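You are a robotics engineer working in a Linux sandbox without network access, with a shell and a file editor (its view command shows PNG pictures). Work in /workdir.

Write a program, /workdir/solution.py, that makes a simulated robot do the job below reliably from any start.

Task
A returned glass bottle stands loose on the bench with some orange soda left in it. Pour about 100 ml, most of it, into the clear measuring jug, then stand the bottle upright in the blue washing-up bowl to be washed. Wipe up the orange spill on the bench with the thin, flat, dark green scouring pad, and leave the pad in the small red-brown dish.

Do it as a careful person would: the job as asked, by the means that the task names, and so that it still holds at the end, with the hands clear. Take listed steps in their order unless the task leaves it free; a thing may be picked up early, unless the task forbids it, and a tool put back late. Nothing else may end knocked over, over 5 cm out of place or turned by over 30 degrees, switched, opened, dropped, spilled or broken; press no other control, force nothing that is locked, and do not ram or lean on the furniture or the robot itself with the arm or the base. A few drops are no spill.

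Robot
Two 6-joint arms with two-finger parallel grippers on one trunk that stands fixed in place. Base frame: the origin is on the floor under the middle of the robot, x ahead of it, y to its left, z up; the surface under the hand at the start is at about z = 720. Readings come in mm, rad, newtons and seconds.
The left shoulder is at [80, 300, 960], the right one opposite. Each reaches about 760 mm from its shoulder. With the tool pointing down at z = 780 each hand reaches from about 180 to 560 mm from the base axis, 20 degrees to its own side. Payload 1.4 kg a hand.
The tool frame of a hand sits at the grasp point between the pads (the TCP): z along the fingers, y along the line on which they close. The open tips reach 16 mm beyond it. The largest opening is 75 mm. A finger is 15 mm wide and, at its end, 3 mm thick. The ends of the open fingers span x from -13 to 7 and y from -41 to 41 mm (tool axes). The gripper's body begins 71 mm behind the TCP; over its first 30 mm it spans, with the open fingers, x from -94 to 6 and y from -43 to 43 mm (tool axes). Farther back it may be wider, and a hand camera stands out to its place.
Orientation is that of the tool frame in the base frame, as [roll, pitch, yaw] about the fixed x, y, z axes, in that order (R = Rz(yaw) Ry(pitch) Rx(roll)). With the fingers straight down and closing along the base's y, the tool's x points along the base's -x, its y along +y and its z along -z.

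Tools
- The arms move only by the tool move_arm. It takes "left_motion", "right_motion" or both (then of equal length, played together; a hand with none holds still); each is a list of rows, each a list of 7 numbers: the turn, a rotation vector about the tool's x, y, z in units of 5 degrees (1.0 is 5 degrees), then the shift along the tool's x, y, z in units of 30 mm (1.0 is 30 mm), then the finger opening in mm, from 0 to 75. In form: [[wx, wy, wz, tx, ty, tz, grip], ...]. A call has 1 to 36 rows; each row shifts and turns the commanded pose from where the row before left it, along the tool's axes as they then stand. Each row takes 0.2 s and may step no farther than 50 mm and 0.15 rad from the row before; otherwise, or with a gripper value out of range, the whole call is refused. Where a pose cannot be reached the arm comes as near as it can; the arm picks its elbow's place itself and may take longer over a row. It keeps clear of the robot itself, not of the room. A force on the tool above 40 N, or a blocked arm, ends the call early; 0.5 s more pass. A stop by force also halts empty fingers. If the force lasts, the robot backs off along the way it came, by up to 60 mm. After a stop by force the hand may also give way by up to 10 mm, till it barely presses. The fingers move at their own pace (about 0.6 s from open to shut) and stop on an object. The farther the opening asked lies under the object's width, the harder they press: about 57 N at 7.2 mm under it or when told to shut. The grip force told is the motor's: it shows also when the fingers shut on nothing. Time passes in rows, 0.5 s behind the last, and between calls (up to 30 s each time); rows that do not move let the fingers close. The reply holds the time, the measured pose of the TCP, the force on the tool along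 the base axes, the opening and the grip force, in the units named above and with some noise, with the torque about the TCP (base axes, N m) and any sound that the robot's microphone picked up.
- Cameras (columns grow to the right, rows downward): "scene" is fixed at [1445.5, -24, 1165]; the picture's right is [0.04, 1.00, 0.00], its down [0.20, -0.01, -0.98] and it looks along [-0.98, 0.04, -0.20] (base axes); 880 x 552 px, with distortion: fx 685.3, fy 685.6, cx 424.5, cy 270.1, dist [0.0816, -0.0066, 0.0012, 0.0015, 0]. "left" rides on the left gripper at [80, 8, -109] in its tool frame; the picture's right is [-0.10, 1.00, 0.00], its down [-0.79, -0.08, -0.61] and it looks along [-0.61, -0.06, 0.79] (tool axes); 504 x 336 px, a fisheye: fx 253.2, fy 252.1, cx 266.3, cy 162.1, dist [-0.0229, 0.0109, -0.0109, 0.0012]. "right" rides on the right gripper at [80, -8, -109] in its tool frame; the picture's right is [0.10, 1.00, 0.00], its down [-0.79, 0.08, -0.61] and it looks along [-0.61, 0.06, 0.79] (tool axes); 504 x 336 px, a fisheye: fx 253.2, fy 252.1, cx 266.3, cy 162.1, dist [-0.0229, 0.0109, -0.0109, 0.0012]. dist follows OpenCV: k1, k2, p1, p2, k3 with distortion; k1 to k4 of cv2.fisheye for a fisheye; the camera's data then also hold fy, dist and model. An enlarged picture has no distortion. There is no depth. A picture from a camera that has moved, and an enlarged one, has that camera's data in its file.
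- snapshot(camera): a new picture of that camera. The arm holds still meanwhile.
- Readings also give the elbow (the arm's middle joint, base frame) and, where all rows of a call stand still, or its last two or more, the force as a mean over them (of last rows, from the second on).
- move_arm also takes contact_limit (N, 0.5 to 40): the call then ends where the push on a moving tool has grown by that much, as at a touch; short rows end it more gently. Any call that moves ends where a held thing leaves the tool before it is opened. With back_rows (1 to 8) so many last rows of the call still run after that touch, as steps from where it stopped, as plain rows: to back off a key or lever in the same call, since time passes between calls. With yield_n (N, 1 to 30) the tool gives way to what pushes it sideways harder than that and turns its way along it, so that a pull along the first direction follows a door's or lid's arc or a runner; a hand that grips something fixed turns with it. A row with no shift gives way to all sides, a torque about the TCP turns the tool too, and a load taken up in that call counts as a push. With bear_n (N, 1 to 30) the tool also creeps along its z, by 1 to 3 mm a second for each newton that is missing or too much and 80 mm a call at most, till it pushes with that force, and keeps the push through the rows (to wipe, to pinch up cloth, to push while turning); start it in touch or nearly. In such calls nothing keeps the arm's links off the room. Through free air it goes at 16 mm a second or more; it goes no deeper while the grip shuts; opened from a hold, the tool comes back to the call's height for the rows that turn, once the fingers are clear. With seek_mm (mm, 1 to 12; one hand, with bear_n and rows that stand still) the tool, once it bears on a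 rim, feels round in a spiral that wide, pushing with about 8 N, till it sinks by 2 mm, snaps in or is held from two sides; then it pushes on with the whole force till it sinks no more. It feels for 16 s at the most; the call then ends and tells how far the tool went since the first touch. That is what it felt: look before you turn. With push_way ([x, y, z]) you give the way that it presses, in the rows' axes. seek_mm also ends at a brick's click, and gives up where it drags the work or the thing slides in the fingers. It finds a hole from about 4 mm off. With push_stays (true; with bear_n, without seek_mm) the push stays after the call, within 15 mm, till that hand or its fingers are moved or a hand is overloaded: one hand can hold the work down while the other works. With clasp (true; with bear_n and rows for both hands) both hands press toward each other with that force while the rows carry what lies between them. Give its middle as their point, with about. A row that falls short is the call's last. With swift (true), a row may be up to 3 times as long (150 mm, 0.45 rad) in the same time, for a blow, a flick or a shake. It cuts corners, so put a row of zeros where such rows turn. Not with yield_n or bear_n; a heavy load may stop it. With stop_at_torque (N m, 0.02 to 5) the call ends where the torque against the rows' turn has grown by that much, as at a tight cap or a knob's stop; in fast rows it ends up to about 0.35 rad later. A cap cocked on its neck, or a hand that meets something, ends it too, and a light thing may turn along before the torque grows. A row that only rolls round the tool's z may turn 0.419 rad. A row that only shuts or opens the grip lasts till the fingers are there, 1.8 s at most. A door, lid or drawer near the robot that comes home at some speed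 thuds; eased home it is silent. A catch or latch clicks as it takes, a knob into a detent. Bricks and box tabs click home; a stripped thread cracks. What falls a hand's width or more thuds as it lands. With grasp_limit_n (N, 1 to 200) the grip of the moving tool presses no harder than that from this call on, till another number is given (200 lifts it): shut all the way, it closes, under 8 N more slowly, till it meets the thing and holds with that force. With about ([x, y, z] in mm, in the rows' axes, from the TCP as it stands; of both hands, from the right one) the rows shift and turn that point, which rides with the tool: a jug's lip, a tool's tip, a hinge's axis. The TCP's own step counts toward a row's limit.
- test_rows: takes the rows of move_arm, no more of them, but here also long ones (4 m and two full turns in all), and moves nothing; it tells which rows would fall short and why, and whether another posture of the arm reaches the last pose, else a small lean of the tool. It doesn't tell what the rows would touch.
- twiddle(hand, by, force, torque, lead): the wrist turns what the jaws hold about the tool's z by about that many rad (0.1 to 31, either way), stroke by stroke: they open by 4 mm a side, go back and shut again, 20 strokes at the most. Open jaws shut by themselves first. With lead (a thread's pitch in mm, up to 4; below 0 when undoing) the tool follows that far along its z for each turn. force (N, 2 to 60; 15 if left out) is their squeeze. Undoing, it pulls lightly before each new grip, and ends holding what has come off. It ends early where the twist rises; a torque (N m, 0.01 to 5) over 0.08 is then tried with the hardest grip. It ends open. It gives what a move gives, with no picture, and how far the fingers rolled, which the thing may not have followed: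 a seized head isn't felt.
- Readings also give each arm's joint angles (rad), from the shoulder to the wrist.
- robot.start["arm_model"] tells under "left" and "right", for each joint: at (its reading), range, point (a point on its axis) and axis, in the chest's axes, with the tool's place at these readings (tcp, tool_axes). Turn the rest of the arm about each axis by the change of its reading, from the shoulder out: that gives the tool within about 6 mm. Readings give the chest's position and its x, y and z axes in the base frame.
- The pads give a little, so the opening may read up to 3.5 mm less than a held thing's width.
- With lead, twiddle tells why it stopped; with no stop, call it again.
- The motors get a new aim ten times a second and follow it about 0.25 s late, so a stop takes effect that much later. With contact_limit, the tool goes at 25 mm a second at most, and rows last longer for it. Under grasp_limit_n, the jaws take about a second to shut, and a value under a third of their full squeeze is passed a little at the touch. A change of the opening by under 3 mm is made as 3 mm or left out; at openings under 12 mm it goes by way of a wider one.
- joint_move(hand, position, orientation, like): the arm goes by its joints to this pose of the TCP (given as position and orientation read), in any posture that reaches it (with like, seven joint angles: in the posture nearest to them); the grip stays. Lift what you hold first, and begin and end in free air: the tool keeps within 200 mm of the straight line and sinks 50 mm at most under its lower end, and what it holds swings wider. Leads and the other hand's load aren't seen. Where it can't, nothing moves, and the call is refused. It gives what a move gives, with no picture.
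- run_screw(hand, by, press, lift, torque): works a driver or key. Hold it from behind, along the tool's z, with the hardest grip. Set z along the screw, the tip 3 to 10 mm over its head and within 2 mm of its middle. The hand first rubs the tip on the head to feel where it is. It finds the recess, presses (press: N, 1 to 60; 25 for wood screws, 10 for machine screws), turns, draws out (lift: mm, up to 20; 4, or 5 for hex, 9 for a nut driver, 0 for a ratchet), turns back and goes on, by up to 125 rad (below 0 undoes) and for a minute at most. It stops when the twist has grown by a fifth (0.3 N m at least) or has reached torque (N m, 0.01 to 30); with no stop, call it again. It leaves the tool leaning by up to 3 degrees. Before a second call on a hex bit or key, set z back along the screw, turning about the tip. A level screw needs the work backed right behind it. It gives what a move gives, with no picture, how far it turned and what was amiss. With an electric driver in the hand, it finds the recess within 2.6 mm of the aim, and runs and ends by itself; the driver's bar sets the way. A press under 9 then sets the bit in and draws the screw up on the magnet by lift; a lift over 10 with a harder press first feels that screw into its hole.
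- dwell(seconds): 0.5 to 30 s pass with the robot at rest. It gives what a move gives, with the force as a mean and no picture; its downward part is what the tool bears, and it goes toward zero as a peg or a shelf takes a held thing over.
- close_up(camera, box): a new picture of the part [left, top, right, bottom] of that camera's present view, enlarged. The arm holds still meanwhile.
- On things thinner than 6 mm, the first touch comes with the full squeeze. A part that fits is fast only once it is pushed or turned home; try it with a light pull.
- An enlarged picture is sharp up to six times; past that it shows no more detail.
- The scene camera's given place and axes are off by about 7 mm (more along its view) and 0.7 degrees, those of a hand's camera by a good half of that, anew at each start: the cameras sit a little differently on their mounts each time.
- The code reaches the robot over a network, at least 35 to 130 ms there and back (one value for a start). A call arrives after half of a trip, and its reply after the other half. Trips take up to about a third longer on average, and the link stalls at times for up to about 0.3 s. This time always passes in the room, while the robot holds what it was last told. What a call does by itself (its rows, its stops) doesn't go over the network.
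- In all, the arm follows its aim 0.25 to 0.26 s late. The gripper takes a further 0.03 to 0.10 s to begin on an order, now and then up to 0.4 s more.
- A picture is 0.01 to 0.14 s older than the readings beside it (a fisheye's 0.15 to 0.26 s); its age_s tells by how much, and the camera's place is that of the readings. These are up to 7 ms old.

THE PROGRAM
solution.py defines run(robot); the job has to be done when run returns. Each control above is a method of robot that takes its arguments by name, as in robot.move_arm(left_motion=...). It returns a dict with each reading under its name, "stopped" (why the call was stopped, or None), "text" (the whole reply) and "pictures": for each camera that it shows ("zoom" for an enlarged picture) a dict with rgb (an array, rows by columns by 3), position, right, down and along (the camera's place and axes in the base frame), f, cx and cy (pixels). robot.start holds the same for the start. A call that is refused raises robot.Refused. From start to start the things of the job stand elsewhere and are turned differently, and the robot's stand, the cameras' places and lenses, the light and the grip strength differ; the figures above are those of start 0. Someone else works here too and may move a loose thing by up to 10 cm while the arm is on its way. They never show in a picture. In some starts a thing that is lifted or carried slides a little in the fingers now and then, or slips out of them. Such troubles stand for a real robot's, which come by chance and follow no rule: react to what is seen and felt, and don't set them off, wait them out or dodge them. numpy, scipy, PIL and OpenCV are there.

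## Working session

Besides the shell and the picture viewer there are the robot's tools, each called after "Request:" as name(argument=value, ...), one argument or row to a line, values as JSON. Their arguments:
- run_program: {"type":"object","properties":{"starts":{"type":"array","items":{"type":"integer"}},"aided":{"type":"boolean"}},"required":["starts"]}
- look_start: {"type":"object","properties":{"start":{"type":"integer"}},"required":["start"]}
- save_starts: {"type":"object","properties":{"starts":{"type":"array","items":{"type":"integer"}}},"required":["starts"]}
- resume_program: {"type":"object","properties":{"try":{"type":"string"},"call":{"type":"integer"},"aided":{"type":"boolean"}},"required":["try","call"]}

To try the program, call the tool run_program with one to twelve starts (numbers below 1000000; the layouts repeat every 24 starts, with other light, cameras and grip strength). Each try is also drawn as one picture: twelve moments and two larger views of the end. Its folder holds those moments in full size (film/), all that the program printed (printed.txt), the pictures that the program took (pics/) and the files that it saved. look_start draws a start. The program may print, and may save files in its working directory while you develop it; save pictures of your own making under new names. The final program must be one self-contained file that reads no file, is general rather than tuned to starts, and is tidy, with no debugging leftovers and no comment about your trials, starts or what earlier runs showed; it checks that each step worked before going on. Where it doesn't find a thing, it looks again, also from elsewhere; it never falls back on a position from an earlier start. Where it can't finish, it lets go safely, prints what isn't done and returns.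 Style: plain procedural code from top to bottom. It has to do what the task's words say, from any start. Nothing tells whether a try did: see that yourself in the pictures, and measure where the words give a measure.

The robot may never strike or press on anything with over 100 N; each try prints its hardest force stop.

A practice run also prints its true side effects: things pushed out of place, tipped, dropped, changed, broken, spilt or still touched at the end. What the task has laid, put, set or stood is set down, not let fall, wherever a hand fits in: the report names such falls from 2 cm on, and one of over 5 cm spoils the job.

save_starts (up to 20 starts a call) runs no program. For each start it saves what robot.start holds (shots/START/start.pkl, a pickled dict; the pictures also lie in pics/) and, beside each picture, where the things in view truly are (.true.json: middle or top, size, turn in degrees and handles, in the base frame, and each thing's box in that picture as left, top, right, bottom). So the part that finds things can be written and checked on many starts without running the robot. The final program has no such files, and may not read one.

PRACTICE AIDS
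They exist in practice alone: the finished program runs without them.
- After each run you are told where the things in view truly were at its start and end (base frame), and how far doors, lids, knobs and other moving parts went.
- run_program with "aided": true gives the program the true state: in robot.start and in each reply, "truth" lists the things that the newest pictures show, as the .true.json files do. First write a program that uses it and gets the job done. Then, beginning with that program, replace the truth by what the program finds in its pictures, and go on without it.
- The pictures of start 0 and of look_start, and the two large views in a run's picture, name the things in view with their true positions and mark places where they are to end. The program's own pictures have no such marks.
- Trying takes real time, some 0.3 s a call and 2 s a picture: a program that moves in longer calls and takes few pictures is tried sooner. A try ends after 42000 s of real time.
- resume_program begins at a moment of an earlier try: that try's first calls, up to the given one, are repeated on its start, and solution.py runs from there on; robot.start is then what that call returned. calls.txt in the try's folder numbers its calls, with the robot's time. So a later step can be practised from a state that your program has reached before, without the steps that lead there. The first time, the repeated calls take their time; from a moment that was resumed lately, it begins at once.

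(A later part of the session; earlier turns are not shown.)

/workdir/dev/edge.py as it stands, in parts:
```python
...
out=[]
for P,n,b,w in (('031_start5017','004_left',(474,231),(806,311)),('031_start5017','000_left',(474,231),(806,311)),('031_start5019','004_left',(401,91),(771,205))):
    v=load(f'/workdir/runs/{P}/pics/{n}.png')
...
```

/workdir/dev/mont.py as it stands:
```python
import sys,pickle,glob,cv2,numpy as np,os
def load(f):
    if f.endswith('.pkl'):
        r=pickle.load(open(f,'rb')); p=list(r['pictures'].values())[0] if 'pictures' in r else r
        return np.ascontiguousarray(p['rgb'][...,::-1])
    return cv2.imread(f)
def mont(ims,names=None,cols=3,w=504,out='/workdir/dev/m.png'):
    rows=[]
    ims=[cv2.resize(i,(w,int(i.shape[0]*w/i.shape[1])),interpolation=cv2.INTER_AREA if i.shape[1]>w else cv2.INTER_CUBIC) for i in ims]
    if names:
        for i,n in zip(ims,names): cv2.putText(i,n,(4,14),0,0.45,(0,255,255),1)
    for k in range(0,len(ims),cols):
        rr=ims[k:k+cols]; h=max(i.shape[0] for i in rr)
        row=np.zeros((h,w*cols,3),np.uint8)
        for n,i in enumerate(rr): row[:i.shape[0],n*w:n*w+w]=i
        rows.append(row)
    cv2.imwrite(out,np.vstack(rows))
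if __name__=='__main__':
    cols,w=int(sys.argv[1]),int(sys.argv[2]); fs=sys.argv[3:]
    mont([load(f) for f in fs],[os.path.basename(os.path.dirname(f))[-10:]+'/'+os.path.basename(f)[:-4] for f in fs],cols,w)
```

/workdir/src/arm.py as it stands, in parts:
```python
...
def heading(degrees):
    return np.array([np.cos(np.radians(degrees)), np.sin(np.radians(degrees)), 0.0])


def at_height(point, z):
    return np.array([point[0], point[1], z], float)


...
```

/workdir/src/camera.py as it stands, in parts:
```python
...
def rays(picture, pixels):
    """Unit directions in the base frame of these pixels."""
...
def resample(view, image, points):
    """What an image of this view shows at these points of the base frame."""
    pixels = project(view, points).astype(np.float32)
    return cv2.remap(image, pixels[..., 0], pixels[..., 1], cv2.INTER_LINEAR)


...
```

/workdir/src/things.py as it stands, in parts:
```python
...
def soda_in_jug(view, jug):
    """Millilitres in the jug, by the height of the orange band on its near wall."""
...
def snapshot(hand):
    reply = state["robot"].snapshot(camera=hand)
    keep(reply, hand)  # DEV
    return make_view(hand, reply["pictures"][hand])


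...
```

Request:
run_program(
  starts=[5041,5042,5043,5045,5047,5048,5060,5061],
)

```text
start 5041: the program ran to its end; ended at 251 s after 159 calls; force stops 0; side effects: none; picture: runs/040_start5041/film.png
truly, at the start (base frame, mm): spare bottle middle [474.0, 231.0, 834.0], turned -23.0 degrees; measuring jug middle [710.0, 67.0, 792.0], turned -45.0 degrees; washing up bowl middle [806.0, 311.0, 795.0], turned -45.0 degrees; scouring pad middle [689.0, -104.0, 723.0], its own corners [[714.0, -28.0, 723.0], [614.0, -103.0, 723.0], [663.0, -177.0, 725.0], [762.0, -102.0, 723.0]], 100% lying open; soap dish middle [409.0, -170.0, 735.0], turned 61.0 degrees; clean bottle middle [388.0, -384.0, 842.0], turned 83.0 degrees; clean bottle middle [421.0, -447.0, 842.0], turned 111.0 degrees; clean bottle middle [325.0, -418.0, 842.0], turned -36.0 degrees; clean bottle middle [454.0, -508.0, 842.0], turned 124.0 degrees; clean bottle middle [359.0, -479.0, 842.0], turned -13.0 degrees; clean bottle middle [394.0, -541.0, 842.0], turned -57.0 degrees; clean bottle middle [487.0, -566.0, 842.0], turned 122.0 degrees; marble opener middle [258.0, -357.0, 729.0], turned -176.0 degrees; clean bottle crate middle [379.0, -588.0, 895.0], turned -61.0 degrees; clean bottle middle [331.0, -573.0, 842.0], turned -65.0 degrees; clean bottle middle [521.0, -628.0, 842.0], turned 99.0 degrees
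truly, at the end (base frame, mm): spare bottle middle [715.0, 309.0, 838.0], turned -3.0 degrees; measuring jug middle [710.0, 67.0, 792.0], turned -45.0 degrees; washing up bowl middle [806.0, 311.0, 795.0], turned -45.0 degrees; scouring pad middle [411.0, -172.0, 735.0], its own corners [[420.0, -113.0, 727.0], [368.0, -179.0, 726.0], [377.0, -220.0, 727.0], [462.0, -165.0, 754.0]], 61% lying open; soap dish middle [409.0, -170.0, 735.0], turned 60.0 degrees; clean bottle middle [388.0, -384.0, 842.0], turned 83.0 degrees; clean bottle middle [325.0, -418.0, 842.0], turned -36.0 degrees; clean bottle middle [359.0, -479.0, 842.0], turned -13.0 degrees; marble opener middle [258.0, -357.0, 729.0], turned -176.0 degrees; clean bottle middle [454.0, -508.0, 842.0], turned 124.0 degrees; clean bottle middle [394.0, -541.0, 842.0], turned -57.0 degrees; clean bottle middle [487.0, -566.0, 842.0], turned 122.0 degrees; clean bottle middle [331.0, -573.0, 842.0], turned -65.0 degrees; clean bottle crate middle [379.0, -588.0, 895.0], turned -61.0 degrees
Trouble in pour_soda: the left arm stopped: stopped in row 10 (left hand): the held thing left the tool; the commanded pose is now the measured one.
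The jug holds 117 ml.
The job is done.

start 5042: the program ran to its end; ended at 228 s after 146 calls; force stops 0; side effects: none; picture: runs/040_start5042/film.png
truly, at the start (base frame, mm): spare bottle middle [494.0, 117.0, 834.0], turned -132.0 degrees; measuring jug middle [676.0, -73.0, 792.0], turned 43.0 degrees; washing up bowl middle [806.0, 170.0, 795.0], turned -45.0 degrees; scouring pad middle [689.0, -245.0, 723.0], its own corners [[714.0, -169.0, 723.0], [614.0, -245.0, 723.0], [663.0, -319.0, 725.0], [762.0, -244.0, 723.0]], 100% lying open; soap dish middle [408.0, -301.0, 735.0], turned 146.0 degrees; clean bottle middle [388.0, -526.0, 842.0], turned 83.0 degrees; clean bottle middle [325.0, -559.0, 842.0], turned -36.0 degrees; marble opener middle [258.0, -498.0, 729.0], turned -176.0 degrees; clean bottle middle [421.0, -588.0, 842.0], turned 111.0 degrees; clean bottle middle [359.0, -620.0, 842.0], turned -13.0 degrees; clean bottle middle [454.0, -649.0, 842.0], turned 124.0 degrees; clean bottle crate middle [379.0, -729.0, 895.0], turned -61.0 degrees
truly, at the end (base frame, mm): spare bottle middle [719.0, 173.0, 838.0], turned -119.0 degrees; measuring jug middle [676.0, -73.0, 792.0], turned 43.0 degrees; washing up bowl middle [806.0, 170.0, 795.0], turned -45.0 degrees; scouring pad middle [413.0, -301.0, 734.0], its own corners [[462.0, -301.0, 733.0], [386.0, -242.0, 748.0], [380.0, -286.0, 727.0], [423.0, -346.0, 726.0]], 57% lying open; soap dish middle [408.0, -301.0, 735.0], turned 146.0 degrees; clean bottle middle [388.0, -526.0, 842.0], turned 83.0 degrees; clean bottle middle [325.0, -559.0, 842.0], turned -36.0 degrees; clean bottle middle [421.0, -588.0, 842.0], turned 111.0 degrees; marble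 opener middle [258.0, -498.0, 729.0], turned -176.0 degrees
The jug holds 111 ml.
The job is done.

start 5043: the program ran to its end; ended at 228 s after 137 calls; force stops 0; side effects: none; picture: runs/040_start5043/film.png
truly, at the start (base frame, mm): spare bottle middle [401.0, 91.0, 834.0], turned 43.0 degrees; measuring jug middle [591.0, -40.0, 792.0], turned 148.0 degrees; washing up bowl middle [771.0, 205.0, 795.0], turned -45.0 degrees; scouring pad middle [654.0, -210.0, 723.0], its own corners [[679.0, -134.0, 723.0], [579.0, -209.0, 723.0], [627.0, -283.0, 725.0], [727.0, -208.0, 723.0]], 100% lying open; soap dish middle [470.0, -327.0, 735.0], turned 93.0 degrees; clean bottle middle [353.0, -490.0, 842.0], turned 83.0 degrees; clean bottle middle [290.0, -524.0, 842.0], turned -36.0 degrees; clean bottle middle [385.0, -553.0, 842.0], turned 111.0 degrees; marble opener middle [223.0, -463.0, 729.0], turned -176.0 degrees; clean bottle middle [324.0, -585.0, 842.0], turned -13.0 degrees; clean bottle middle [419.0, -614.0, 842.0], turned 124.0 degrees; clean bottle middle [358.0, -647.0, 842.0], turned -57.0 degrees; clean bottle middle [452.0, -673.0, 842.0], turned 122.0 degrees; clean bottle middle [295.0, -679.0, 842.0], turned -65.0 degrees; clean bottle crate middle [343.0, -694.0, 895.0], turned -61.0 degrees; clean bottle middle [390.0, -707.0, 842.0], turned -14.0 degrees
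truly, at the end (base frame, mm): spare bottle middle [686.0, 203.0, 838.0], turned 65.0 degrees; measuring jug middle [591.0, -40.0, 792.0], turned 149.0 degrees; washing up bowl middle [771.0, 205.0, 795.0], turned -45.0 degrees; scouring pad middle [467.0, -323.0, 736.0], its own corners [[508.0, -371.0, 744.0], [492.0, -275.0, 727.0], [450.0, -289.0, 727.0], [442.0, -342.0, 728.0]], 44% lying open; soap dish middle [470.0, -327.0, 735.0], turned 93.0 degrees; clean bottle middle [353.0, -490.0, 842.0], turned 83.0 degrees; clean bottle middle [290.0, -524.0, 842.0], turned -36.0 degrees; clean bottle middle [385.0, -553.0, 842.0], turned 111.0 degrees; marble opener middle [223.0, -463.0, 729.0], turned -176.0 degrees; clean bottle middle [324.0, -585.0, 842.0], turned -13.0 degrees; clean bottle middle [419.0, -614.0, 842.0], turned 124.0 degrees
The jug holds 95 ml.
The job is done.

start 5045: the program ran to its end; ended at 237 s after 148 calls; force stops 0; side effects: none; picture: runs/040_start5045/film.png
truly, at the start (base frame, mm): spare bottle middle [438.0, 140.0, 834.0], turned 35.0 degrees; measuring jug middle [615.0, -25.0, 792.0], turned 133.0 degrees; washing up bowl middle [771.0, 205.0, 795.0], turned -45.0 degrees; scouring pad middle [654.0, -210.0, 723.0], its own corners [[679.0, -134.0, 723.0], [579.0, -209.0, 723.0], [627.0, -283.0, 725.0], [727.0, -208.0, 723.0]], 100% lying open; soap dish middle [337.0, -232.0, 735.0], turned -7.0 degrees; clean bottle middle [353.0, -490.0, 842.0], turned 83.0 degrees; clean bottle middle [290.0, -524.0, 842.0], turned -36.0 degrees; clean bottle middle [385.0, -553.0, 842.0], turned 111.0 degrees; marble opener middle [223.0, -463.0, 729.0], turned -176.0 degrees; clean bottle middle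 [324.0, -585.0, 842.0], turned -13.0 degrees; clean bottle middle [419.0, -614.0, 842.0], turned 124.0 degrees; clean bottle crate middle [343.0, -694.0, 895.0], turned -61.0 degrees
truly, at the end (base frame, mm): spare bottle middle [676.0, 196.0, 838.0], turned 56.0 degrees; measuring jug middle [615.0, -25.0, 792.0], turned 133.0 degrees; washing up bowl middle [771.0, 205.0, 795.0], turned -45.0 degrees; scouring pad middle [345.0, -230.0, 734.0], its own corners [[390.0, -211.0, 730.0], [292.0, -191.0, 746.0], [304.0, -228.0, 727.0], [368.0, -255.0, 727.0]], 61% lying open; soap dish middle [337.0, -232.0, 735.0], turned -7.0 degrees; clean bottle middle [353.0, -490.0, 842.0], turned 83.0 degrees; clean bottle middle [290.0, -524.0, 842.0], turned -36.0 degrees; clean bottle middle [385.0, -553.0, 842.0], turned 111.0 degrees; marble opener middle [223.0, -463.0, 729.0], turned -176.0 degrees; clean bottle middle [324.0, -585.0, 842.0], turned -13.0 degrees; clean bottle middle [419.0, -614.0, 842.0], turned 124.0 degrees
The jug holds 101 ml.
The job is done.

start 5047: the program ran to its end; ended at 217 s after 140 calls; force stops 0; side effects: none; picture: runs/040_start5047/film.png
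truly, at the start (base frame, mm): spare bottle middle [481.0, 165.0, 834.0], turned 82.0 degrees; measuring jug middle [662.0, 3.0, 792.0], turned 135.0 degrees; washing up bowl middle [806.0, 240.0, 795.0], turned -45.0 degrees; scouring pad middle [689.0, -175.0, 723.0], its own corners [[714.0, -99.0, 723.0], [614.0, -174.0, 723.0], [663.0, -248.0, 725.0], [762.0, -173.0, 723.0]], 100% lying open; soap dish middle [460.0, -249.0, 735.0], turned -168.0 degrees; clean bottle middle [388.0, -455.0, 842.0], turned 83.0 degrees; clean bottle middle [325.0, -489.0, 842.0], turned -36.0 degrees; clean bottle middle [421.0, -518.0, 842.0], turned 111.0 degrees; marble opener middle [258.0, -428.0, 729.0], turned -176.0 degrees; clean bottle middle [359.0, -550.0, 842.0], turned -13.0 degrees; clean bottle middle [454.0, -578.0, 842.0], turned 124.0 degrees; clean bottle middle [394.0, -612.0, 842.0], turned -57.0 degrees; clean bottle middle [487.0, -637.0, 842.0], turned 122.0 degrees; clean bottle middle [331.0, -644.0, 842.0], turned -65.0 degrees; clean bottle crate middle [379.0, -658.0, 895.0], turned -61.0 degrees; clean bottle middle [425.0, -672.0, 842.0], turned -14.0 degrees
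truly, at the end (base frame, mm): spare bottle middle [716.0, 244.0, 838.0], turned 96.0 degrees; measuring jug middle [662.0, 3.0, 792.0], turned 135.0 degrees; washing up bowl middle [806.0, 240.0, 795.0], turned -45.0 degrees; scouring pad middle [458.0, -250.0, 733.0], its own corners [[498.0, -207.0, 740.0], [399.0, -227.0, 747.0], [409.0, -269.0, 727.0], [505.0, -269.0, 726.0]], 72% lying open; soap dish middle [460.0, -249.0, 735.0], turned -168.0 degrees; clean bottle middle [388.0, -455.0, 842.0], turned 83.0 degrees; clean bottle middle [325.0, -489.0, 842.0], turned -36.0 degrees; clean bottle middle [421.0, -518.0, 842.0], turned 111.0 degrees; marble opener middle [258.0, -428.0, 729.0], turned -176.0 degrees; clean bottle middle [359.0, -550.0, 842.0], turned -13.0 degrees; clean bottle middle [454.0, -578.0, 842.0], turned 124.0 degrees; clean bottle middle [394.0, -612.0, 842.0], turned -57.0 degrees
The jug holds 95 ml.
The job is done.

start 5048: the program ran to its end; ended at 238 s after 147 calls; force stops 0; side effects: none; picture: runs/040_start5048/film.png
truly, at the start (base frame, mm): spare bottle middle [474.0, 156.0, 834.0], turned -161.0 degrees; measuring jug middle [710.0, -3.0, 792.0], turned -45.0 degrees; washing up bowl middle [806.0, 240.0, 795.0], turned -45.0 degrees; scouring pad middle [689.0, -175.0, 723.0], its own corners [[714.0, -99.0, 723.0], [614.0, -174.0, 723.0], [663.0, -248.0, 725.0], [762.0, -173.0, 723.0]], 100% lying open; soap dish middle [471.0, -253.0, 735.0], turned 104.0 degrees; clean bottle middle [388.0, -455.0, 842.0], turned 83.0 degrees; clean bottle middle [325.0, -489.0, 842.0], turned -36.0 degrees; clean bottle middle [421.0, -518.0, 842.0], turned 111.0 degrees; marble opener middle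 [258.0, -428.0, 729.0], turned -176.0 degrees; clean bottle middle [359.0, -550.0, 842.0], turned -13.0 degrees; clean bottle middle [454.0, -578.0, 842.0], turned 124.0 degrees; clean bottle middle [394.0, -612.0, 842.0], turned -57.0 degrees; clean bottle middle [331.0, -644.0, 842.0], turned -65.0 degrees; clean bottle crate middle [379.0, -658.0, 895.0], turned -61.0 degrees
truly, at the end (base frame, mm): spare bottle middle [718.0, 230.0, 838.0], turned -146.0 degrees; measuring jug middle [710.0, -3.0, 792.0], turned -45.0 degrees; washing up bowl middle [806.0, 240.0, 795.0], turned -45.0 degrees; scouring pad middle [459.0, -251.0, 736.0], its own corners [[489.0, -278.0, 727.0], [486.0, -195.0, 742.0], [459.0, -201.0, 727.0], [450.0, -301.0, 727.0]], 55% lying open; soap dish middle [467.0, -254.0, 735.0], turned 104.0 degrees; clean bottle middle [388.0, -455.0, 842.0], turned 83.0 degrees; clean bottle middle [325.0, -489.0, 842.0], turned -36.0 degrees; clean bottle middle [421.0, -518.0, 842.0], turned 111.0 degrees; marble opener middle [258.0, -428.0, 729.0], turned -176.0 degrees; clean bottle middle [359.0, -550.0, 842.0], turned -13.0 degrees; clean bottle middle [454.0, -578.0, 842.0], turned 124.0 degrees; clean bottle middle [394.0, -612.0, 842.0], turned -57.0 degrees
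The jug holds 101 ml.
The job is done.

start 5060: the program ran to its end; ended at 272 s after 166 calls; force stops 0; side effects: none; picture: runs/040_start5060/film.png
truly, at the start (base frame, mm): spare bottle middle [525.0, 128.0, 834.0], turned 117.0 degrees; measuring jug middle [710.0, -74.0, 792.0], turned -45.0 degrees; washing up bowl middle [806.0, 170.0, 795.0], turned -45.0 degrees; scouring pad middle [689.0, -245.0, 723.0], its own corners [[714.0, -169.0, 723.0], [614.0, -245.0, 723.0], [663.0, -319.0, 725.0], [762.0, -244.0, 723.0]], 100% lying open; soap dish middle [408.0, -302.0, 735.0], turned 111.0 degrees; clean bottle middle [388.0, -526.0, 842.0], turned 83.0 degrees; clean bottle middle [325.0, -559.0, 842.0], turned -36.0 degrees; marble opener middle [258.0, -498.0, 729.0], turned -176.0 degrees; clean bottle middle [359.0, -620.0, 842.0], turned -13.0 degrees; clean bottle middle [331.0, -714.0, 842.0], turned -65.0 degrees; clean bottle crate middle [379.0, -729.0, 895.0], turned -61.0 degrees
truly, at the end (base frame, mm): spare bottle middle [717.0, 188.0, 838.0], turned 133.0 degrees; measuring jug middle [710.0, -74.0, 792.0], turned -45.0 degrees; washing up bowl middle [806.0, 170.0, 795.0], turned -45.0 degrees; scouring pad middle [402.0, -308.0, 732.0], its own corners [[454.0, -342.0, 734.0], [413.0, -244.0, 728.0], [379.0, -283.0, 726.0], [397.0, -351.0, 727.0]], 68% lying open; soap dish middle [408.0, -302.0, 735.0], turned 111.0 degrees; clean bottle middle [388.0, -526.0, 842.0], turned 83.0 degrees; clean bottle middle [325.0, -559.0, 842.0], turned -36.0 degrees; clean bottle middle [421.0, -588.0, 842.0], turned 111.0 degrees; marble opener middle [258.0, -498.0, 729.0], turned -176.0 degrees; clean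 bottle middle [359.0, -620.0, 842.0], turned -13.0 degrees
Trouble in pour_soda: the left arm stopped: stopped in row 10 (left hand): the held thing left the tool; the commanded pose is now the measured one.
The jug holds 97 ml.
The job is done.

start 5061: the program ran to its end; ended at 239 s after 144 calls; force stops 0; side effects: none; picture: runs/040_start5061/film.png
truly, at the start (base frame, mm): spare bottle middle [424.0, 119.0, 834.0], turned 91.0 degrees; measuring jug middle [710.0, -3.0, 792.0], turned -45.0 degrees; washing up bowl middle [806.0, 240.0, 795.0], turned -45.0 degrees; scouring pad middle [689.0, -175.0, 723.0], its own corners [[714.0, -99.0, 723.0], [614.0, -174.0, 723.0], [663.0, -248.0, 725.0], [762.0, -173.0, 723.0]], 100% lying open; soap dish middle [426.0, -258.0, 735.0], turned 109.0 degrees; clean bottle middle [388.0, -455.0, 842.0], turned 83.0 degrees; clean bottle middle [325.0, -489.0, 842.0], turned -36.0 degrees; clean bottle middle [421.0, -518.0, 842.0], turned 111.0 degrees; marble opener middle [258.0, -428.0, 729.0], turned -176.0 degrees; clean bottle middle [359.0, -550.0, 842.0], turned -13.0 degrees; clean bottle middle [454.0, -578.0, 842.0], turned 124.0 degrees; clean bottle middle [394.0, -612.0, 842.0], turned -57.0 degrees; clean bottle crate middle [379.0, -658.0, 895.0], turned -61.0 degrees
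truly, at the end (base frame, mm): spare bottle middle [715.0, 244.0, 838.0], turned 102.0 degrees; measuring jug middle [710.0, -3.0, 792.0], turned -45.0 degrees; washing up bowl middle [806.0, 240.0, 795.0], turned -45.0 degrees; scouring pad middle [410.0, -252.0, 737.0], its own corners [[423.0, -299.0, 727.0], [427.0, -202.0, 726.0], [414.0, -200.0, 727.0], [404.0, -280.0, 727.0]], 48% lying open; soap dish middle [423.0, -259.0, 735.0], turned 109.0 degrees; clean bottle middle [388.0, -455.0, 842.0], turned 83.0 degrees; clean bottle middle [325.0, -489.0, 842.0], turned -36.0 degrees; clean bottle middle [421.0, -518.0, 842.0], turned 111.0 degrees; marble opener middle [258.0, -428.0, 729.0], turned -176.0 degrees; clean bottle middle [359.0, -550.0, 842.0], turned -13.0 degrees; clean bottle middle [454.0, -578.0, 842.0], turned 124.0 degrees
The jug holds 99 ml.
The job is done.
```

```bash
cd /workdir; cat dev/marks.py; for s in 5041 5042 5043 5045 5047 5048 5060 5061; do d=runs/040_start$s; echo "$s: $(grep close_up $d/calls.txt | awk '{if(p)printf "%.1f ",$2-p; p=$2}')"; done; P=runs/040_start5041/pics; python3 dev/mont.py 6 250 $(ls $P/*_zoom.png | head -n -1 | tail -12)
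```

```text
# marks.py run ... : unwrapped near wall of the jug in the last calm zoom, with mm scale; bottle before/after
exec(open('/workdir/dev/ev.py').read().split("if __name__")[0])
ims=[];names=[]
for d in sys.argv[1:]:
    V,s=open_run(d); z=[n for n in V if V[n]['name'].endswith('zright')]; v=V[z[-1]]; w=view_of(v)
    log=open(glob.glob('/workdir/runs/'+d+'*')[0]+'/dev.txt').read()
    import re
    jug=np.array([float(x) for x in re.findall(r'find jug \[([^\]]*)\]',log)[-1].split()])
    foot=at_height(jug,720); off=w['position']-foot; a0=np.degrees(np.arctan2(off[1],off[0]))
    zs=np.arange(75,-8,-0.2)
    wall=np.array([[foot+(50+0.075*(h-5))*heading(a0+a)+h*UP for a in np.arange(-50,50,0.25)] for h in zs])
    im=np.ascontiguousarray(resample(w,w['rgb'],wall)[...,::-1]); im=np.clip(im*1.5,0,255).astype(np.uint8)
    for h in range(0,75,5):
        y=int((75-h)/0.2); cv2.line(im,(0,y),(14,y),(255,255,255)); cv2.putText(im,str(h),(16,y+4),0,0.35,(255,255,255))
    ims.append(im); names.append(f"{d} {soda_in_jug(w,jug):.0f} ml")
mont(ims,names,4,400)
5041: 1.0 1.0 1.1 1.0 1.0 1.0 1.1 1.0 1.0 1.1 1.1 3.3 6.8 6.6 70.9 
5042: 1.1 1.0 1.0 1.1 1.0 1.0 1.0 1.1 1.1 1.0 1.0 1.1 1.1 1.2 3.2 6.6 6.6 70.4 
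5043: 1.1 1.1 1.1 1.1 1.1 1.1 1.1 1.1 1.1 1.1 1.1 1.2 1.1 3.4 6.7 69.5 
5045: 1.3 1.1 1.1 1.1 1.2 1.1 1.1 1.1 1.1 1.2 1.1 1.2 1.2 1.1 3.3 6.7 6.8 71.4 
5047: 1.1 1.0 1.0 1.0 1.1 1.0 1.0 1.0 1.1 1.0 1.0 1.1 3.2 6.6 70.7 
5048: 1.1 1.2 1.1 1.2 1.1 1.2 1.2 1.1 1.2 1.1 1.2 1.1 1.3 1.1 3.4 6.8 6.8 71.8 
5060: 1.2 1.2 1.2 1.2 1.2 1.2 1.2 1.1 1.2 1.2 1.2 1.3 1.2 1.2 1.3 3.4 6.9 73.9 
5061: 1.2 1.1 1.1 1.1 1.2 1.1 1.1 1.1 1.2 1.1 1.2 1.1 1.1 3.4 6.7 6.8 70.0 
```

View /workdir/dev/m.png

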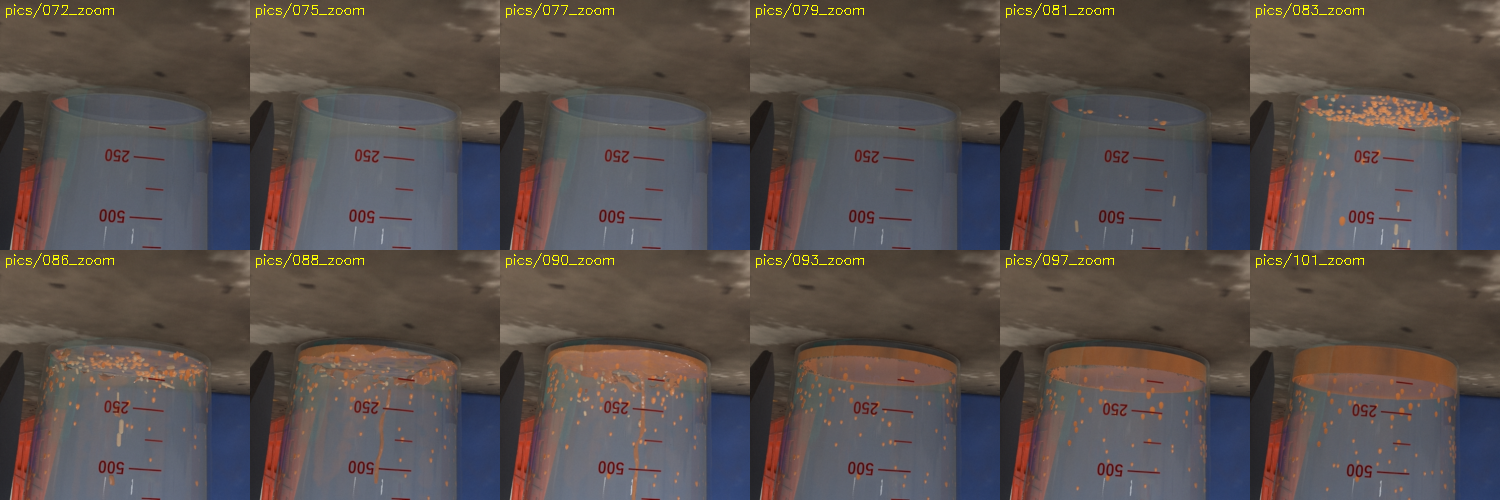

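```bash
cd /workdir && cat > dev/doses.py <<'E'
import sys,json,glob,re,numpy as np,cv2
sys.path.insert(0,'/workdir'); import final_v2 as S
def load(png):
    j=json.load(open(png[:-4]+'.json')); d={k:(np.array(v) if isinstance(v,list) else v) for k,v in j.items()}
    d['rgb']=np.ascontiguousarray(cv2.imread(png)[...,::-1]); d['free']=np.ones(d['rgb'].shape[:2],np.float32); return d
def jug_of(start):
    for f in glob.glob(f'/workdir/shots/{start%24}/pics/*.true.json'):
        for t in json.load(open(f))['things']:
            if t['name']=='measuring jug': return np.r_[np.array(t['centre'][:2])-18.5*S.heading(t['yaw'])[:2],0]
def level(png,jug):
    v=load(png); top=v['rgb'][:110,100:400].reshape(-1,3)+1.; g=S.BENCH_COLOUR/np.median(top/top[:,:1],axis=0)
    v['rgb']=(v['rgb']*g/g.max()).astype(np.uint8); aim=S.at_height(jug,735)
    v['position']=aim-np.linalg.norm(aim-v['position'])*S.rays(v,[252,252])
    return S.soda_in_jug(v,jug),v
def pour_zooms(d):
    t=[float(l.split()[1]) for l in open(d+'/calls.txt') if 'close_up' in l]; Z=sorted(glob.glob(d+'/pics/*_zoom.png'))
    n=next(k for k in range(1,len(t)) if t[k]-t[k-1]>2.5); m=next((k for k in range(n,len(t)) if t[k]-t[k-1]>30),len(t))
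    return Z[:n],Z[n:m]
if __name__=='__main__':
  for d in sorted(sum((glob.glob(f'/workdir/runs/{r}_*') for r in sys.argv[1:]),[])):
    jug=jug_of(int(d.split('start')[1])); A,B=pour_zooms(d)
    a=[level(z,jug)[0] for z in A[-5:]]; b=[level(z,jug)[0] for z in B]
    print(d[-4:],'steps',len(A)-1,'last',np.round(a).astype(int),'calm',np.round(b).astype(int),'printed',re.findall(r'holds (\d+)',open(d+'/printed.txt').read()))
E
python3 dev/doses.py 031 040; for r in 027 029; do for d in runs/${r}_*; do echo "$(basename $d) $(grep -E '^ *pour ' $d/dev.txt | tail -4 | awk '{printf "%s:%s ",$2,$3}') | $(grep -E '^ *calm' $d/dev.txt | awk '{printf "%s:%s ",$2,$3}')"; done; done; grep -n "def pour_by_level" -A22 src/job.py | grep -i "dev"
```

```text
5016 steps 13 last [ 0  0 38 48 60] calm [74 89 97] printed ['101']
5017 steps 13 last [85 27 56 58 72] calm [89 91] printed ['95']
5018 steps 14 last [ 0 25 36 64 56] calm [81 93] printed ['97']
5019 steps 16 last [ 0 40 40 66 74] calm [91] printed ['95']
5020 steps 13 last [  0   0 144 144  56] calm [56 80 95] printed ['99']
5021 steps 13 last [  0   0 140  23  50] calm [ 64  81 105] printed ['109']
5041 steps 11 last [  0   0   0  52 125] calm [ 42  74 109] printed ['117']
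5042 steps 14 last [ 0  0  0 50 66] calm [ 74  87 103] printed ['111']
5043 steps 13 last [  0   0 127  42  58] calm [62 99] printed ['95']
5045 steps 14 last [  0  34 156  36  72] calm [78 87 97] printed ['101']
5047 steps 12 last [ 0  0  0 48 62] calm [60 95] printed ['95']
5048 steps 14 last [  0   0  58  99 103] calm [ 80  91 103] printed ['101']
5060 steps 15 last [  0 144 148  34  44] calm [83 91] printed ['97']
5061 steps 13 last [ 0  0 19 52 66] calm [70 83 93] printed ['99']
027_start1016 12:28 13:42 14:62 15:76  | 15:87.4 15:105.0 
027_start1039 10:0 11:99 12:40 13:60  | 13:69.7 13:89.3 13:95.2 
027_start142 11:32 12:50 13:58 14:64  | 14:85.4 14:112.9 
027_start148 12:44 13:52 14:76 15:66  | 15:93.3 15:109.0 
027_start149 9:0 10:0 11:127 12:142  | 12:52.0 13:83.4 13:91.3 14:101.1 
027_start150 12:34 13:56 14:52 15:68  | 15:95.2 
027_start157 11:48 12:54 13:68 14:68  | 14:93.3 14:118.8 
027_start24 10:0 11:42 12:58 13:76  | 13:75.6 13:99.2 
029_start157 9:0 10:160 11:40 12:48  | 9:69.7 11.0:81.5 12.0:95.2 
029_start164 11:0 12:168 13:30 14:50  | 11:73.6 13.0:81.5 14.0:93.3 15.0:110.9 
029_start167 7:0 8:0 9:68 10:52  | 7:52.0 10.0:67.7 12.0:105.0 
029_start169 11:46 12:38 13:58 14:76  | 11:99.2 
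029_start187 10:0 11:74 12:21 13:50  | 10:61.9 13.0:91.3 14.0:97.2 
029_start194 12:38 13:46 14:70 15:87  | 12:95.2 
029_start195 11:0 12:99 13:46 14:62  | 11:67.7 13.0:79.5 14.0:93.3 15.0:109.0 
104-        dlog("   pour", roll, round(levels[-1]), "")  # DEV
109-        dlog("   calm", round(roll, 1), round(levels[-1], 1))  # DEV
117-if DEV_DRY: pour_by_level = lambda *a: 100.0; BOTTLE_WEIGHT += 0.5  # DEV
```

```bash
cd /workdir && ls runs/039_start21/pics | grep left.png | tr '\n' ' '; cat > dev/fill.py <<'E'
exec(open('/workdir/dev/doses.py').read().split("if __name__")[0])
out=[]
for d,n,b in (('039_start21',None,(424,119)),('031_start5017','025',(474,231)),('031_start5017','179',(465,249)),('040_start5041',None,(474,231)),('040_start5061',None,(424,119)),('040_start5042',None,(494,117))):
    L=sorted(glob.glob(f'/workdir/runs/{d}/pics/*_left.png'))
    f=[x for x in L if n in x][0] if n else next(x for x in L if json.load(open(x[:-4]+'.json'))['position'][2]<900)
    v=load(f); foot=np.r_[b,720.]; off=v['position']-foot; a0=np.degrees(np.arctan2(off[1],off[0]))
    zs=np.arange(125,-25,-0.3)
    wall=np.array([[foot+28*S.heading(a0)+y*S.heading(a0+90)+h*S.UP for y in np.arange(-36,36,0.3)] for h in zs])
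    im=np.ascontiguousarray(S.resample(v,v['rgb'],wall)[...,::-1])
    for h in range(-20,125,10):
        y=int((125-h)/0.3); cv2.line(im,(0,y),(10,y),(255,255,255)); cv2.putText(im,str(h),(12,y+4),0,0.35,(255,255,255))
    cv2.putText(im,d[4:]+' '+f[-12:-9],(60,14),0,0.5,(0,255,0)); out.append(im)
cv2.imwrite('/workdir/dev/m.png',np.hstack(out))
E
python3 dev/fill.py
```

```text
000_left.png 001_left.png 004_left.png 007_left.png 009_left.png 021_left.png 023_left.png 044_left.png 047_left.png 075_left.png 078_left.png 106_left.png 108_left.png 
```

View /workdir/dev/m.png

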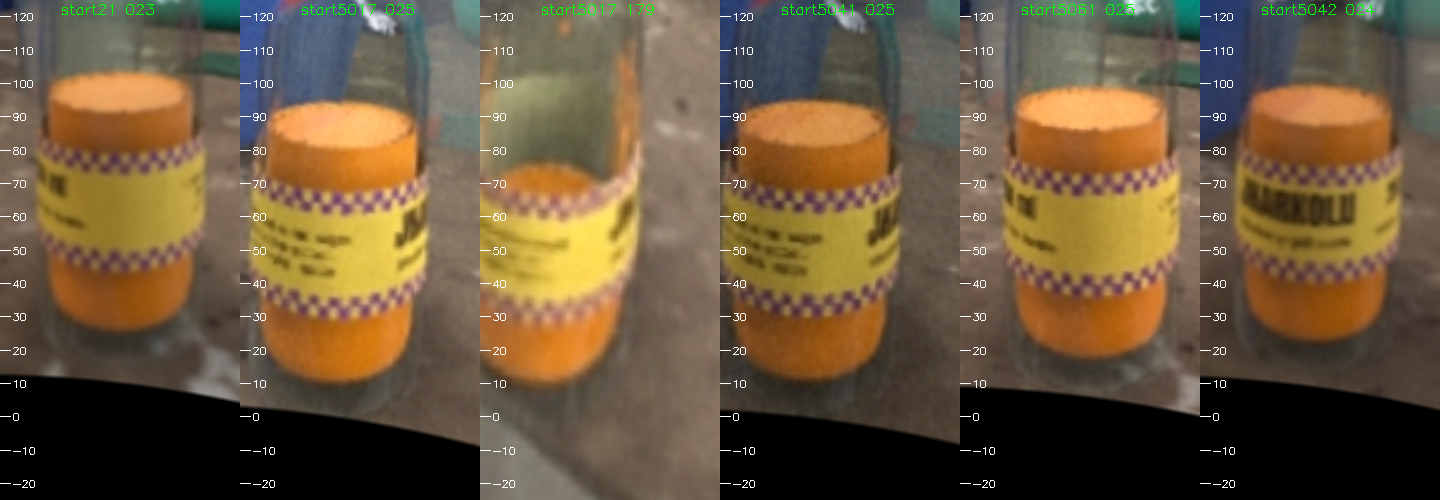

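```bash
cd /workdir
sed -n 74,80p runs/031_start5017/calls.txt; cat > solution.py <<'E'
def run(robot):
    r=robot.snapshot(camera='left')
    for t in r.get('truth',[]):
        if t['name'] in('spare bottle','measuring jug'): print({k:v for k,v in t.items() if k!='box'})
    robot.move_arm(left_motion=[[0,0,0,0,0,-0.5,0]]*8)
    robot.move_arm(left_motion=[[0,0,0,0,0,0,75]]*8)
    robot.dwell(seconds=2)
E
```

```text
74 110.4 s move_arm
75 113.0 s move_arm
76 115.4 s move_arm
77 118.2 s move_arm
78 118.2 s snapshot
79 124.7 s move_arm
80 125.7 s move_arm
```

Request:
resume_program(
  try="031_start5017",
  call=75,
  aided=true,
)

```text
start 5017: the program ran to its end; ended at 120 s after 4 calls; force stops 0; side effects: loose bottle broken; spilled 140 ml or g; loose bottle was dropped, not set down; something was spilt; picture: runs/041_start5017/film.png
truly, at the start (base frame, mm): spare bottle middle [474.0, 231.0, 834.0], turned -23.0 degrees; measuring jug middle [710.0, 67.0, 792.0], turned -45.0 degrees; washing up bowl middle [806.0, 311.0, 795.0], turned -45.0 degrees; scouring pad middle [689.0, -104.0, 723.0], its own corners [[714.0, -28.0, 723.0], [614.0, -103.0, 723.0], [663.0, -177.0, 725.0], [762.0, -102.0, 723.0]], 100% lying open; soap dish middle [409.0, -170.0, 735.0], turned 61.0 degrees; clean bottle middle [388.0, -384.0, 842.0], turned 83.0 degrees; clean bottle middle [421.0, -447.0, 842.0], turned 111.0 degrees; clean bottle middle [325.0, -418.0, 842.0], turned -36.0 degrees; clean bottle middle [454.0, -508.0, 842.0], turned 124.0 degrees; clean bottle middle [359.0, -479.0, 842.0], turned -13.0 degrees; clean bottle middle [394.0, -541.0, 842.0], turned -57.0 degrees; clean bottle middle [487.0, -566.0, 842.0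], turned 122.0 degrees; marble opener middle [258.0, -357.0, 729.0], turned -176.0 degrees; clean bottle crate middle [379.0, -588.0, 895.0], turned -61.0 degrees; clean bottle middle [331.0, -573.0, 842.0], turned -65.0 degrees; clean bottle middle [521.0, -628.0, 842.0], turned 99.0 degrees
truly, at the end (base frame, mm): spare bottle middle [-10324.0, -21285.0, -59886.0], turned -20.0 degrees; measuring jug middle [710.0, 67.0, 792.0], turned -45.0 degrees; washing up bowl middle [806.0, 311.0, 795.0], turned -45.0 degrees; scouring pad middle [689.0, -104.0, 723.0], its own corners [[714.0, -28.0, 723.0], [614.0, -103.0, 723.0], [663.0, -177.0, 725.0], [762.0, -102.0, 723.0]], 100% lying open; soap dish middle [409.0, -170.0, 735.0], turned 61.0 degrees; clean bottle middle [388.0, -384.0, 842.0], turned 83.0 degrees; clean bottle middle [325.0, -418.0, 842.0], turned -36.0 degrees; clean bottle middle [421.0, -447.0, 842.0], turned 111.0 degrees; clean bottle middle [359.0, -479.0, 842.0], turned -13.0 degrees; marble opener middle [258.0, -357.0, 729.0], turned -176.0 degrees; clean bottle middle [454.0, -508.0, 842.0], turned 124.0 degrees; clean bottle middle [394.0, -541.0, 842.0], turned -57.0 degrees; clean bottle middle [331.0, -573.0, 842.0], turned -65.0 degrees; clean bottle crate middle [379.0, -588.0, 895.0], turned -61.0 degrees
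{'name': 'spare bottle', 'centre': [470.0, 246.0, 886.0], 'size': [59.0, 56.0, 228.0], 'yaw': -20.0, 'tilt': 1, 'foot_top_z': [771.0, 1000.0]}
{'name': 'measuring jug', 'centre': [710.0, 67.0, 792.0], 'size': [173.0, 120.0, 145.0], 'yaw': -45.0, 'tilt': 0, 'foot_top_z': [720.0, 865.0], 'handles': [[767.0, 11.0, 800.0]]}
```

```bash
cd /workdir; for s in 5041 5042 5043 5048 5061 5060; do d=runs/040_start$s; echo "$s: $(grep close_up $d/calls.txt | tail -2 | head -1)"; done; cat > solution.py <<'E'
def run(robot):
    robot.move_arm(left_motion=[[0,0,0,0,0,-0.6,0]]*15)
    robot.move_arm(left_motion=[[0,0,0,0,0,0,75]]*6)
    robot.dwell(seconds=1.5)
E
n=$(grep close_up runs/040_start5041/calls.txt | tail -2 | head -1 | cut -d' ' -f1); sed -n "$n,$((n+7))p" runs/040_start5041/calls.txt
```

```text
5041: 84 106.5 s close_up
5042: 72 82.4 s close_up
5043: 67 79.4 s close_up
5048: 73 89.0 s close_up
5061: 73 88.9 s close_up
5060: 91 112.5 s close_up
84 106.5 s close_up
85 111.3 s move_arm
86 113.4 s move_arm
87 116.4 s move_arm
88 120.2 s move_arm
89 121.8 s move_arm
90 123.3 s move_arm
91 125.3 s move_arm
```

Request:
resume_program(
  try="040_start5041",
  call=88,
)

```text
start 5041: the program ran to its end; ended at 128 s after 3 calls; force stops 0; side effects: loose bottle broken; spilled 46 ml or g; loose bottle was dropped, not set down; something was spilt; picture: runs/042_start5041/film.png
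truly, at the start (base frame, mm): spare bottle middle [474.0, 231.0, 834.0], turned -23.0 degrees; measuring jug middle [710.0, 67.0, 792.0], turned -45.0 degrees; washing up bowl middle [806.0, 311.0, 795.0], turned -45.0 degrees; scouring pad middle [689.0, -104.0, 723.0], its own corners [[714.0, -28.0, 723.0], [614.0, -103.0, 723.0], [663.0, -177.0, 725.0], [762.0, -102.0, 723.0]], 100% lying open; soap dish middle [409.0, -170.0, 735.0], turned 61.0 degrees; clean bottle middle [388.0, -384.0, 842.0], turned 83.0 degrees; clean bottle middle [421.0, -447.0, 842.0], turned 111.0 degrees; clean bottle middle [325.0, -418.0, 842.0], turned -36.0 degrees; clean bottle middle [454.0, -508.0, 842.0], turned 124.0 degrees; clean bottle middle [359.0, -479.0, 842.0], turned -13.0 degrees; clean bottle middle [394.0, -541.0, 842.0], turned -57.0 degrees; clean bottle middle [487.0, -566.0, 842.0], turned 122.0 degrees; marble opener middle [258.0, -357.0, 729.0], turned -176.0 degrees; clean bottle crate middle [379.0, -588.0, 895.0], turned -61.0 degrees; clean bottle middle [331.0, -573.0, 842.0], turned -65.0 degrees; clean bottle middle [521.0, -628.0, 842.0], turned 99.0 degrees
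truly, at the end (base frame, mm): spare bottle middle [-10329.0, -21286.0, -59886.0], turned -14.0 degrees; measuring jug middle [710.0, 67.0, 792.0], turned -45.0 degrees; washing up bowl middle [806.0, 311.0, 795.0], turned -45.0 degrees; scouring pad middle [689.0, -104.0, 723.0], its own corners [[714.0, -28.0, 723.0], [614.0, -103.0, 723.0], [663.0, -177.0, 725.0], [762.0, -102.0, 723.0]], 100% lying open; soap dish middle [409.0, -170.0, 735.0], turned 61.0 degrees; clean bottle middle [388.0, -384.0, 842.0], turned 83.0 degrees; clean bottle middle [325.0, -418.0, 842.0], turned -36.0 degrees; clean bottle middle [359.0, -479.0, 842.0], turned -13.0 degrees; marble opener middle [258.0, -357.0, 729.0], turned -176.0 degrees; clean bottle middle [454.0, -508.0, 842.0], turned 124.0 degrees; clean bottle middle [487.0, -566.0, 842.0], turned 122.0 degrees; clean bottle middle [331.0, -573.0, 842.0], turned -65.0 degrees; clean bottle crate middle [379.0, -588.0, 895.0], turned -61.0 degrees
```

Request:
resume_program(
  try="040_start5043",
  call=71,
)

```text
start 5043: the program ran to its end; ended at 101 s after 3 calls; force stops 0; side effects: loose bottle broken; spilled 66 ml or g; loose bottle was dropped, not set down; something was spilt; picture: runs/043_start5043/film.png
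truly, at the start (base frame, mm): spare bottle middle [401.0, 91.0, 834.0], turned 43.0 degrees; measuring jug middle [591.0, -40.0, 792.0], turned 148.0 degrees; washing up bowl middle [771.0, 205.0, 795.0], turned -45.0 degrees; scouring pad middle [654.0, -210.0, 723.0], its own corners [[679.0, -134.0, 723.0], [579.0, -209.0, 723.0], [627.0, -283.0, 725.0], [727.0, -208.0, 723.0]], 100% lying open; soap dish middle [470.0, -327.0, 735.0], turned 93.0 degrees; clean bottle middle [353.0, -490.0, 842.0], turned 83.0 degrees; clean bottle middle [290.0, -524.0, 842.0], turned -36.0 degrees; clean bottle middle [385.0, -553.0, 842.0], turned 111.0 degrees; marble opener middle [223.0, -463.0, 729.0], turned -176.0 degrees; clean bottle middle [324.0, -585.0, 842.0], turned -13.0 degrees; clean bottle middle [419.0, -614.0, 842.0], turned 124.0 degrees; clean bottle middle [358.0, -647.0, 842.0], turned -57.0 degrees; clean bottle middle [452.0, -673.0, 842.0], turned 122.0 degrees; clean bottle middle [295.0, -679.0, 842.0], turned -65.0 degrees; clean bottle crate middle [343.0, -694.0, 895.0], turned -61.0 degrees; clean bottle middle [390.0, -707.0, 842.0], turned -14.0 degrees
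truly, at the end (base frame, mm): spare bottle middle [-10356.0, -21397.0, -59886.0], turned 43.0 degrees; measuring jug middle [591.0, -40.0, 792.0], turned 149.0 degrees; washing up bowl middle [771.0, 205.0, 795.0], turned -45.0 degrees; scouring pad middle [654.0, -210.0, 723.0], its own corners [[679.0, -134.0, 723.0], [579.0, -209.0, 723.0], [627.0, -283.0, 725.0], [727.0, -208.0, 723.0]], 100% lying open; soap dish middle [470.0, -327.0, 735.0], turned 93.0 degrees; clean bottle middle [353.0, -490.0, 842.0], turned 83.0 degrees; clean bottle middle [290.0, -524.0, 842.0], turned -36.0 degrees; clean bottle middle [385.0, -553.0, 842.0], turned 111.0 degrees; marble opener middle [223.0, -463.0, 729.0], turned -176.0 degrees; clean bottle middle [324.0, -585.0, 842.0], turned -13.0 degrees; clean bottle middle [419.0, -614.0, 842.0], turned 124.0 degrees
```

Request:
resume_program(
  try="040_start5048",
  call=77,
)

```text
start 5048: the program ran to its end; ended at 111 s after 3 calls; force stops 0; side effects: loose bottle broken; spilled 50 ml or g; loose bottle was dropped, not set down; something was spilt; picture: runs/044_start5048/film.png
truly, at the start (base frame, mm): spare bottle middle [474.0, 156.0, 834.0], turned -161.0 degrees; measuring jug middle [710.0, -3.0, 792.0], turned -45.0 degrees; washing up bowl middle [806.0, 240.0, 795.0], turned -45.0 degrees; scouring pad middle [689.0, -175.0, 723.0], its own corners [[714.0, -99.0, 723.0], [614.0, -174.0, 723.0], [663.0, -248.0, 725.0], [762.0, -173.0, 723.0]], 100% lying open; soap dish middle [471.0, -253.0, 735.0], turned 104.0 degrees; clean bottle middle [388.0, -455.0, 842.0], turned 83.0 degrees; clean bottle middle [325.0, -489.0, 842.0], turned -36.0 degrees; clean bottle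 middle [421.0, -518.0, 842.0], turned 111.0 degrees; marble opener middle [258.0, -428.0, 729.0], turned -176.0 degrees; clean bottle middle [359.0, -550.0, 842.0], turned -13.0 degrees; clean bottle middle [454.0, -578.0, 842.0], turned 124.0 degrees; clean bottle middle [394.0, -612.0, 842.0], turned -57.0 degrees; clean bottle middle [331.0, -644.0, 842.0], turned -65.0 degrees; clean bottle crate middle [379.0, -658.0, 895.0], turned -61.0 degrees
truly, at the end (base frame, mm): spare bottle middle [-10327.0, -21355.0, -59886.0], turned -163.0 degrees; measuring jug middle [710.0, -3.0, 792.0], turned -45.0 degrees; washing up bowl middle [806.0, 240.0, 795.0], turned -45.0 degrees; scouring pad middle [689.0, -175.0, 723.0], its own corners [[714.0, -99.0, 723.0], [614.0, -174.0, 723.0], [663.0, -248.0, 725.0], [762.0, -173.0, 723.0]], 100% lying open; soap dish middle [471.0, -253.0, 735.0], turned 104.0 degrees; clean bottle middle [388.0, -455.0, 842.0], turned 83.0 degrees; clean bottle middle [325.0, -489.0, 842.0], turned -36.0 degrees; clean bottle middle [421.0, -518.0, 842.0], turned 111.0 degrees; marble opener middle [258.0, -428.0, 729.0], turned -176.0 degrees; clean bottle middle [359.0, -550.0, 842.0], turned -13.0 degrees; clean bottle middle [454.0, -578.0, 842.0], turned 124.0 degrees; clean bottle middle [394.0, -612.0, 842.0], turned -57.0 degrees
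```

Request:
resume_program(
  try="040_start5042",
  call=76,
)

```text
start 5042: the program ran to its end; ended at 104 s after 3 calls; force stops 0; side effects: loose bottle broken; spilled 51 ml or g; loose bottle was dropped, not set down; something was spilt; picture: runs/045_start5042/film.png
truly, at the start (base frame, mm): spare bottle middle [494.0, 117.0, 834.0], turned -132.0 degrees; measuring jug middle [676.0, -73.0, 792.0], turned 43.0 degrees; washing up bowl middle [806.0, 170.0, 795.0], turned -45.0 degrees; scouring pad middle [689.0, -245.0, 723.0], its own corners [[714.0, -169.0, 723.0], [614.0, -245.0, 723.0], [663.0, -319.0, 725.0], [762.0, -244.0, 723.0]], 100% lying open; soap dish middle [408.0, -301.0, 735.0], turned 146.0 degrees; clean bottle middle [388.0, -526.0, 842.0], turned 83.0 degrees; clean bottle middle [325.0, -559.0, 842.0], turned -36.0 degrees; marble opener middle [258.0, -498.0, 729.0], turned -176.0 degrees; clean bottle middle [421.0, -588.0, 842.0], turned 111.0 degrees; clean bottle middle [359.0, -620.0, 842.0], turned -13.0 degrees; clean bottle middle [454.0, -649.0, 842.0], turned 124.0 degrees; clean bottle crate middle [379.0, -729.0, 895.0], turned -61.0 degrees
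truly, at the end (base frame, mm): spare bottle middle [-10325.0, -21427.0, -59886.0], turned -136.0 degrees; measuring jug middle [676.0, -73.0, 792.0], turned 43.0 degrees; washing up bowl middle [806.0, 170.0, 795.0], turned -45.0 degrees; scouring pad middle [689.0, -245.0, 723.0], its own corners [[714.0, -169.0, 723.0], [614.0, -245.0, 723.0], [663.0, -319.0, 725.0], [762.0, -244.0, 723.0]], 100% lying open; soap dish middle [408.0, -301.0, 735.0], turned 146.0 degrees; clean bottle middle [388.0, -526.0, 842.0], turned 83.0 degrees; clean bottle middle [325.0, -559.0, 842.0], turned -36.0 degrees; marble opener middle [258.0, -498.0, 729.0], turned -176.0 degrees; clean bottle middle [421.0, -588.0, 842.0], turned 111.0 degrees; clean bottle middle [359.0, -620.0, 842.0], turned -13.0 degrees
```

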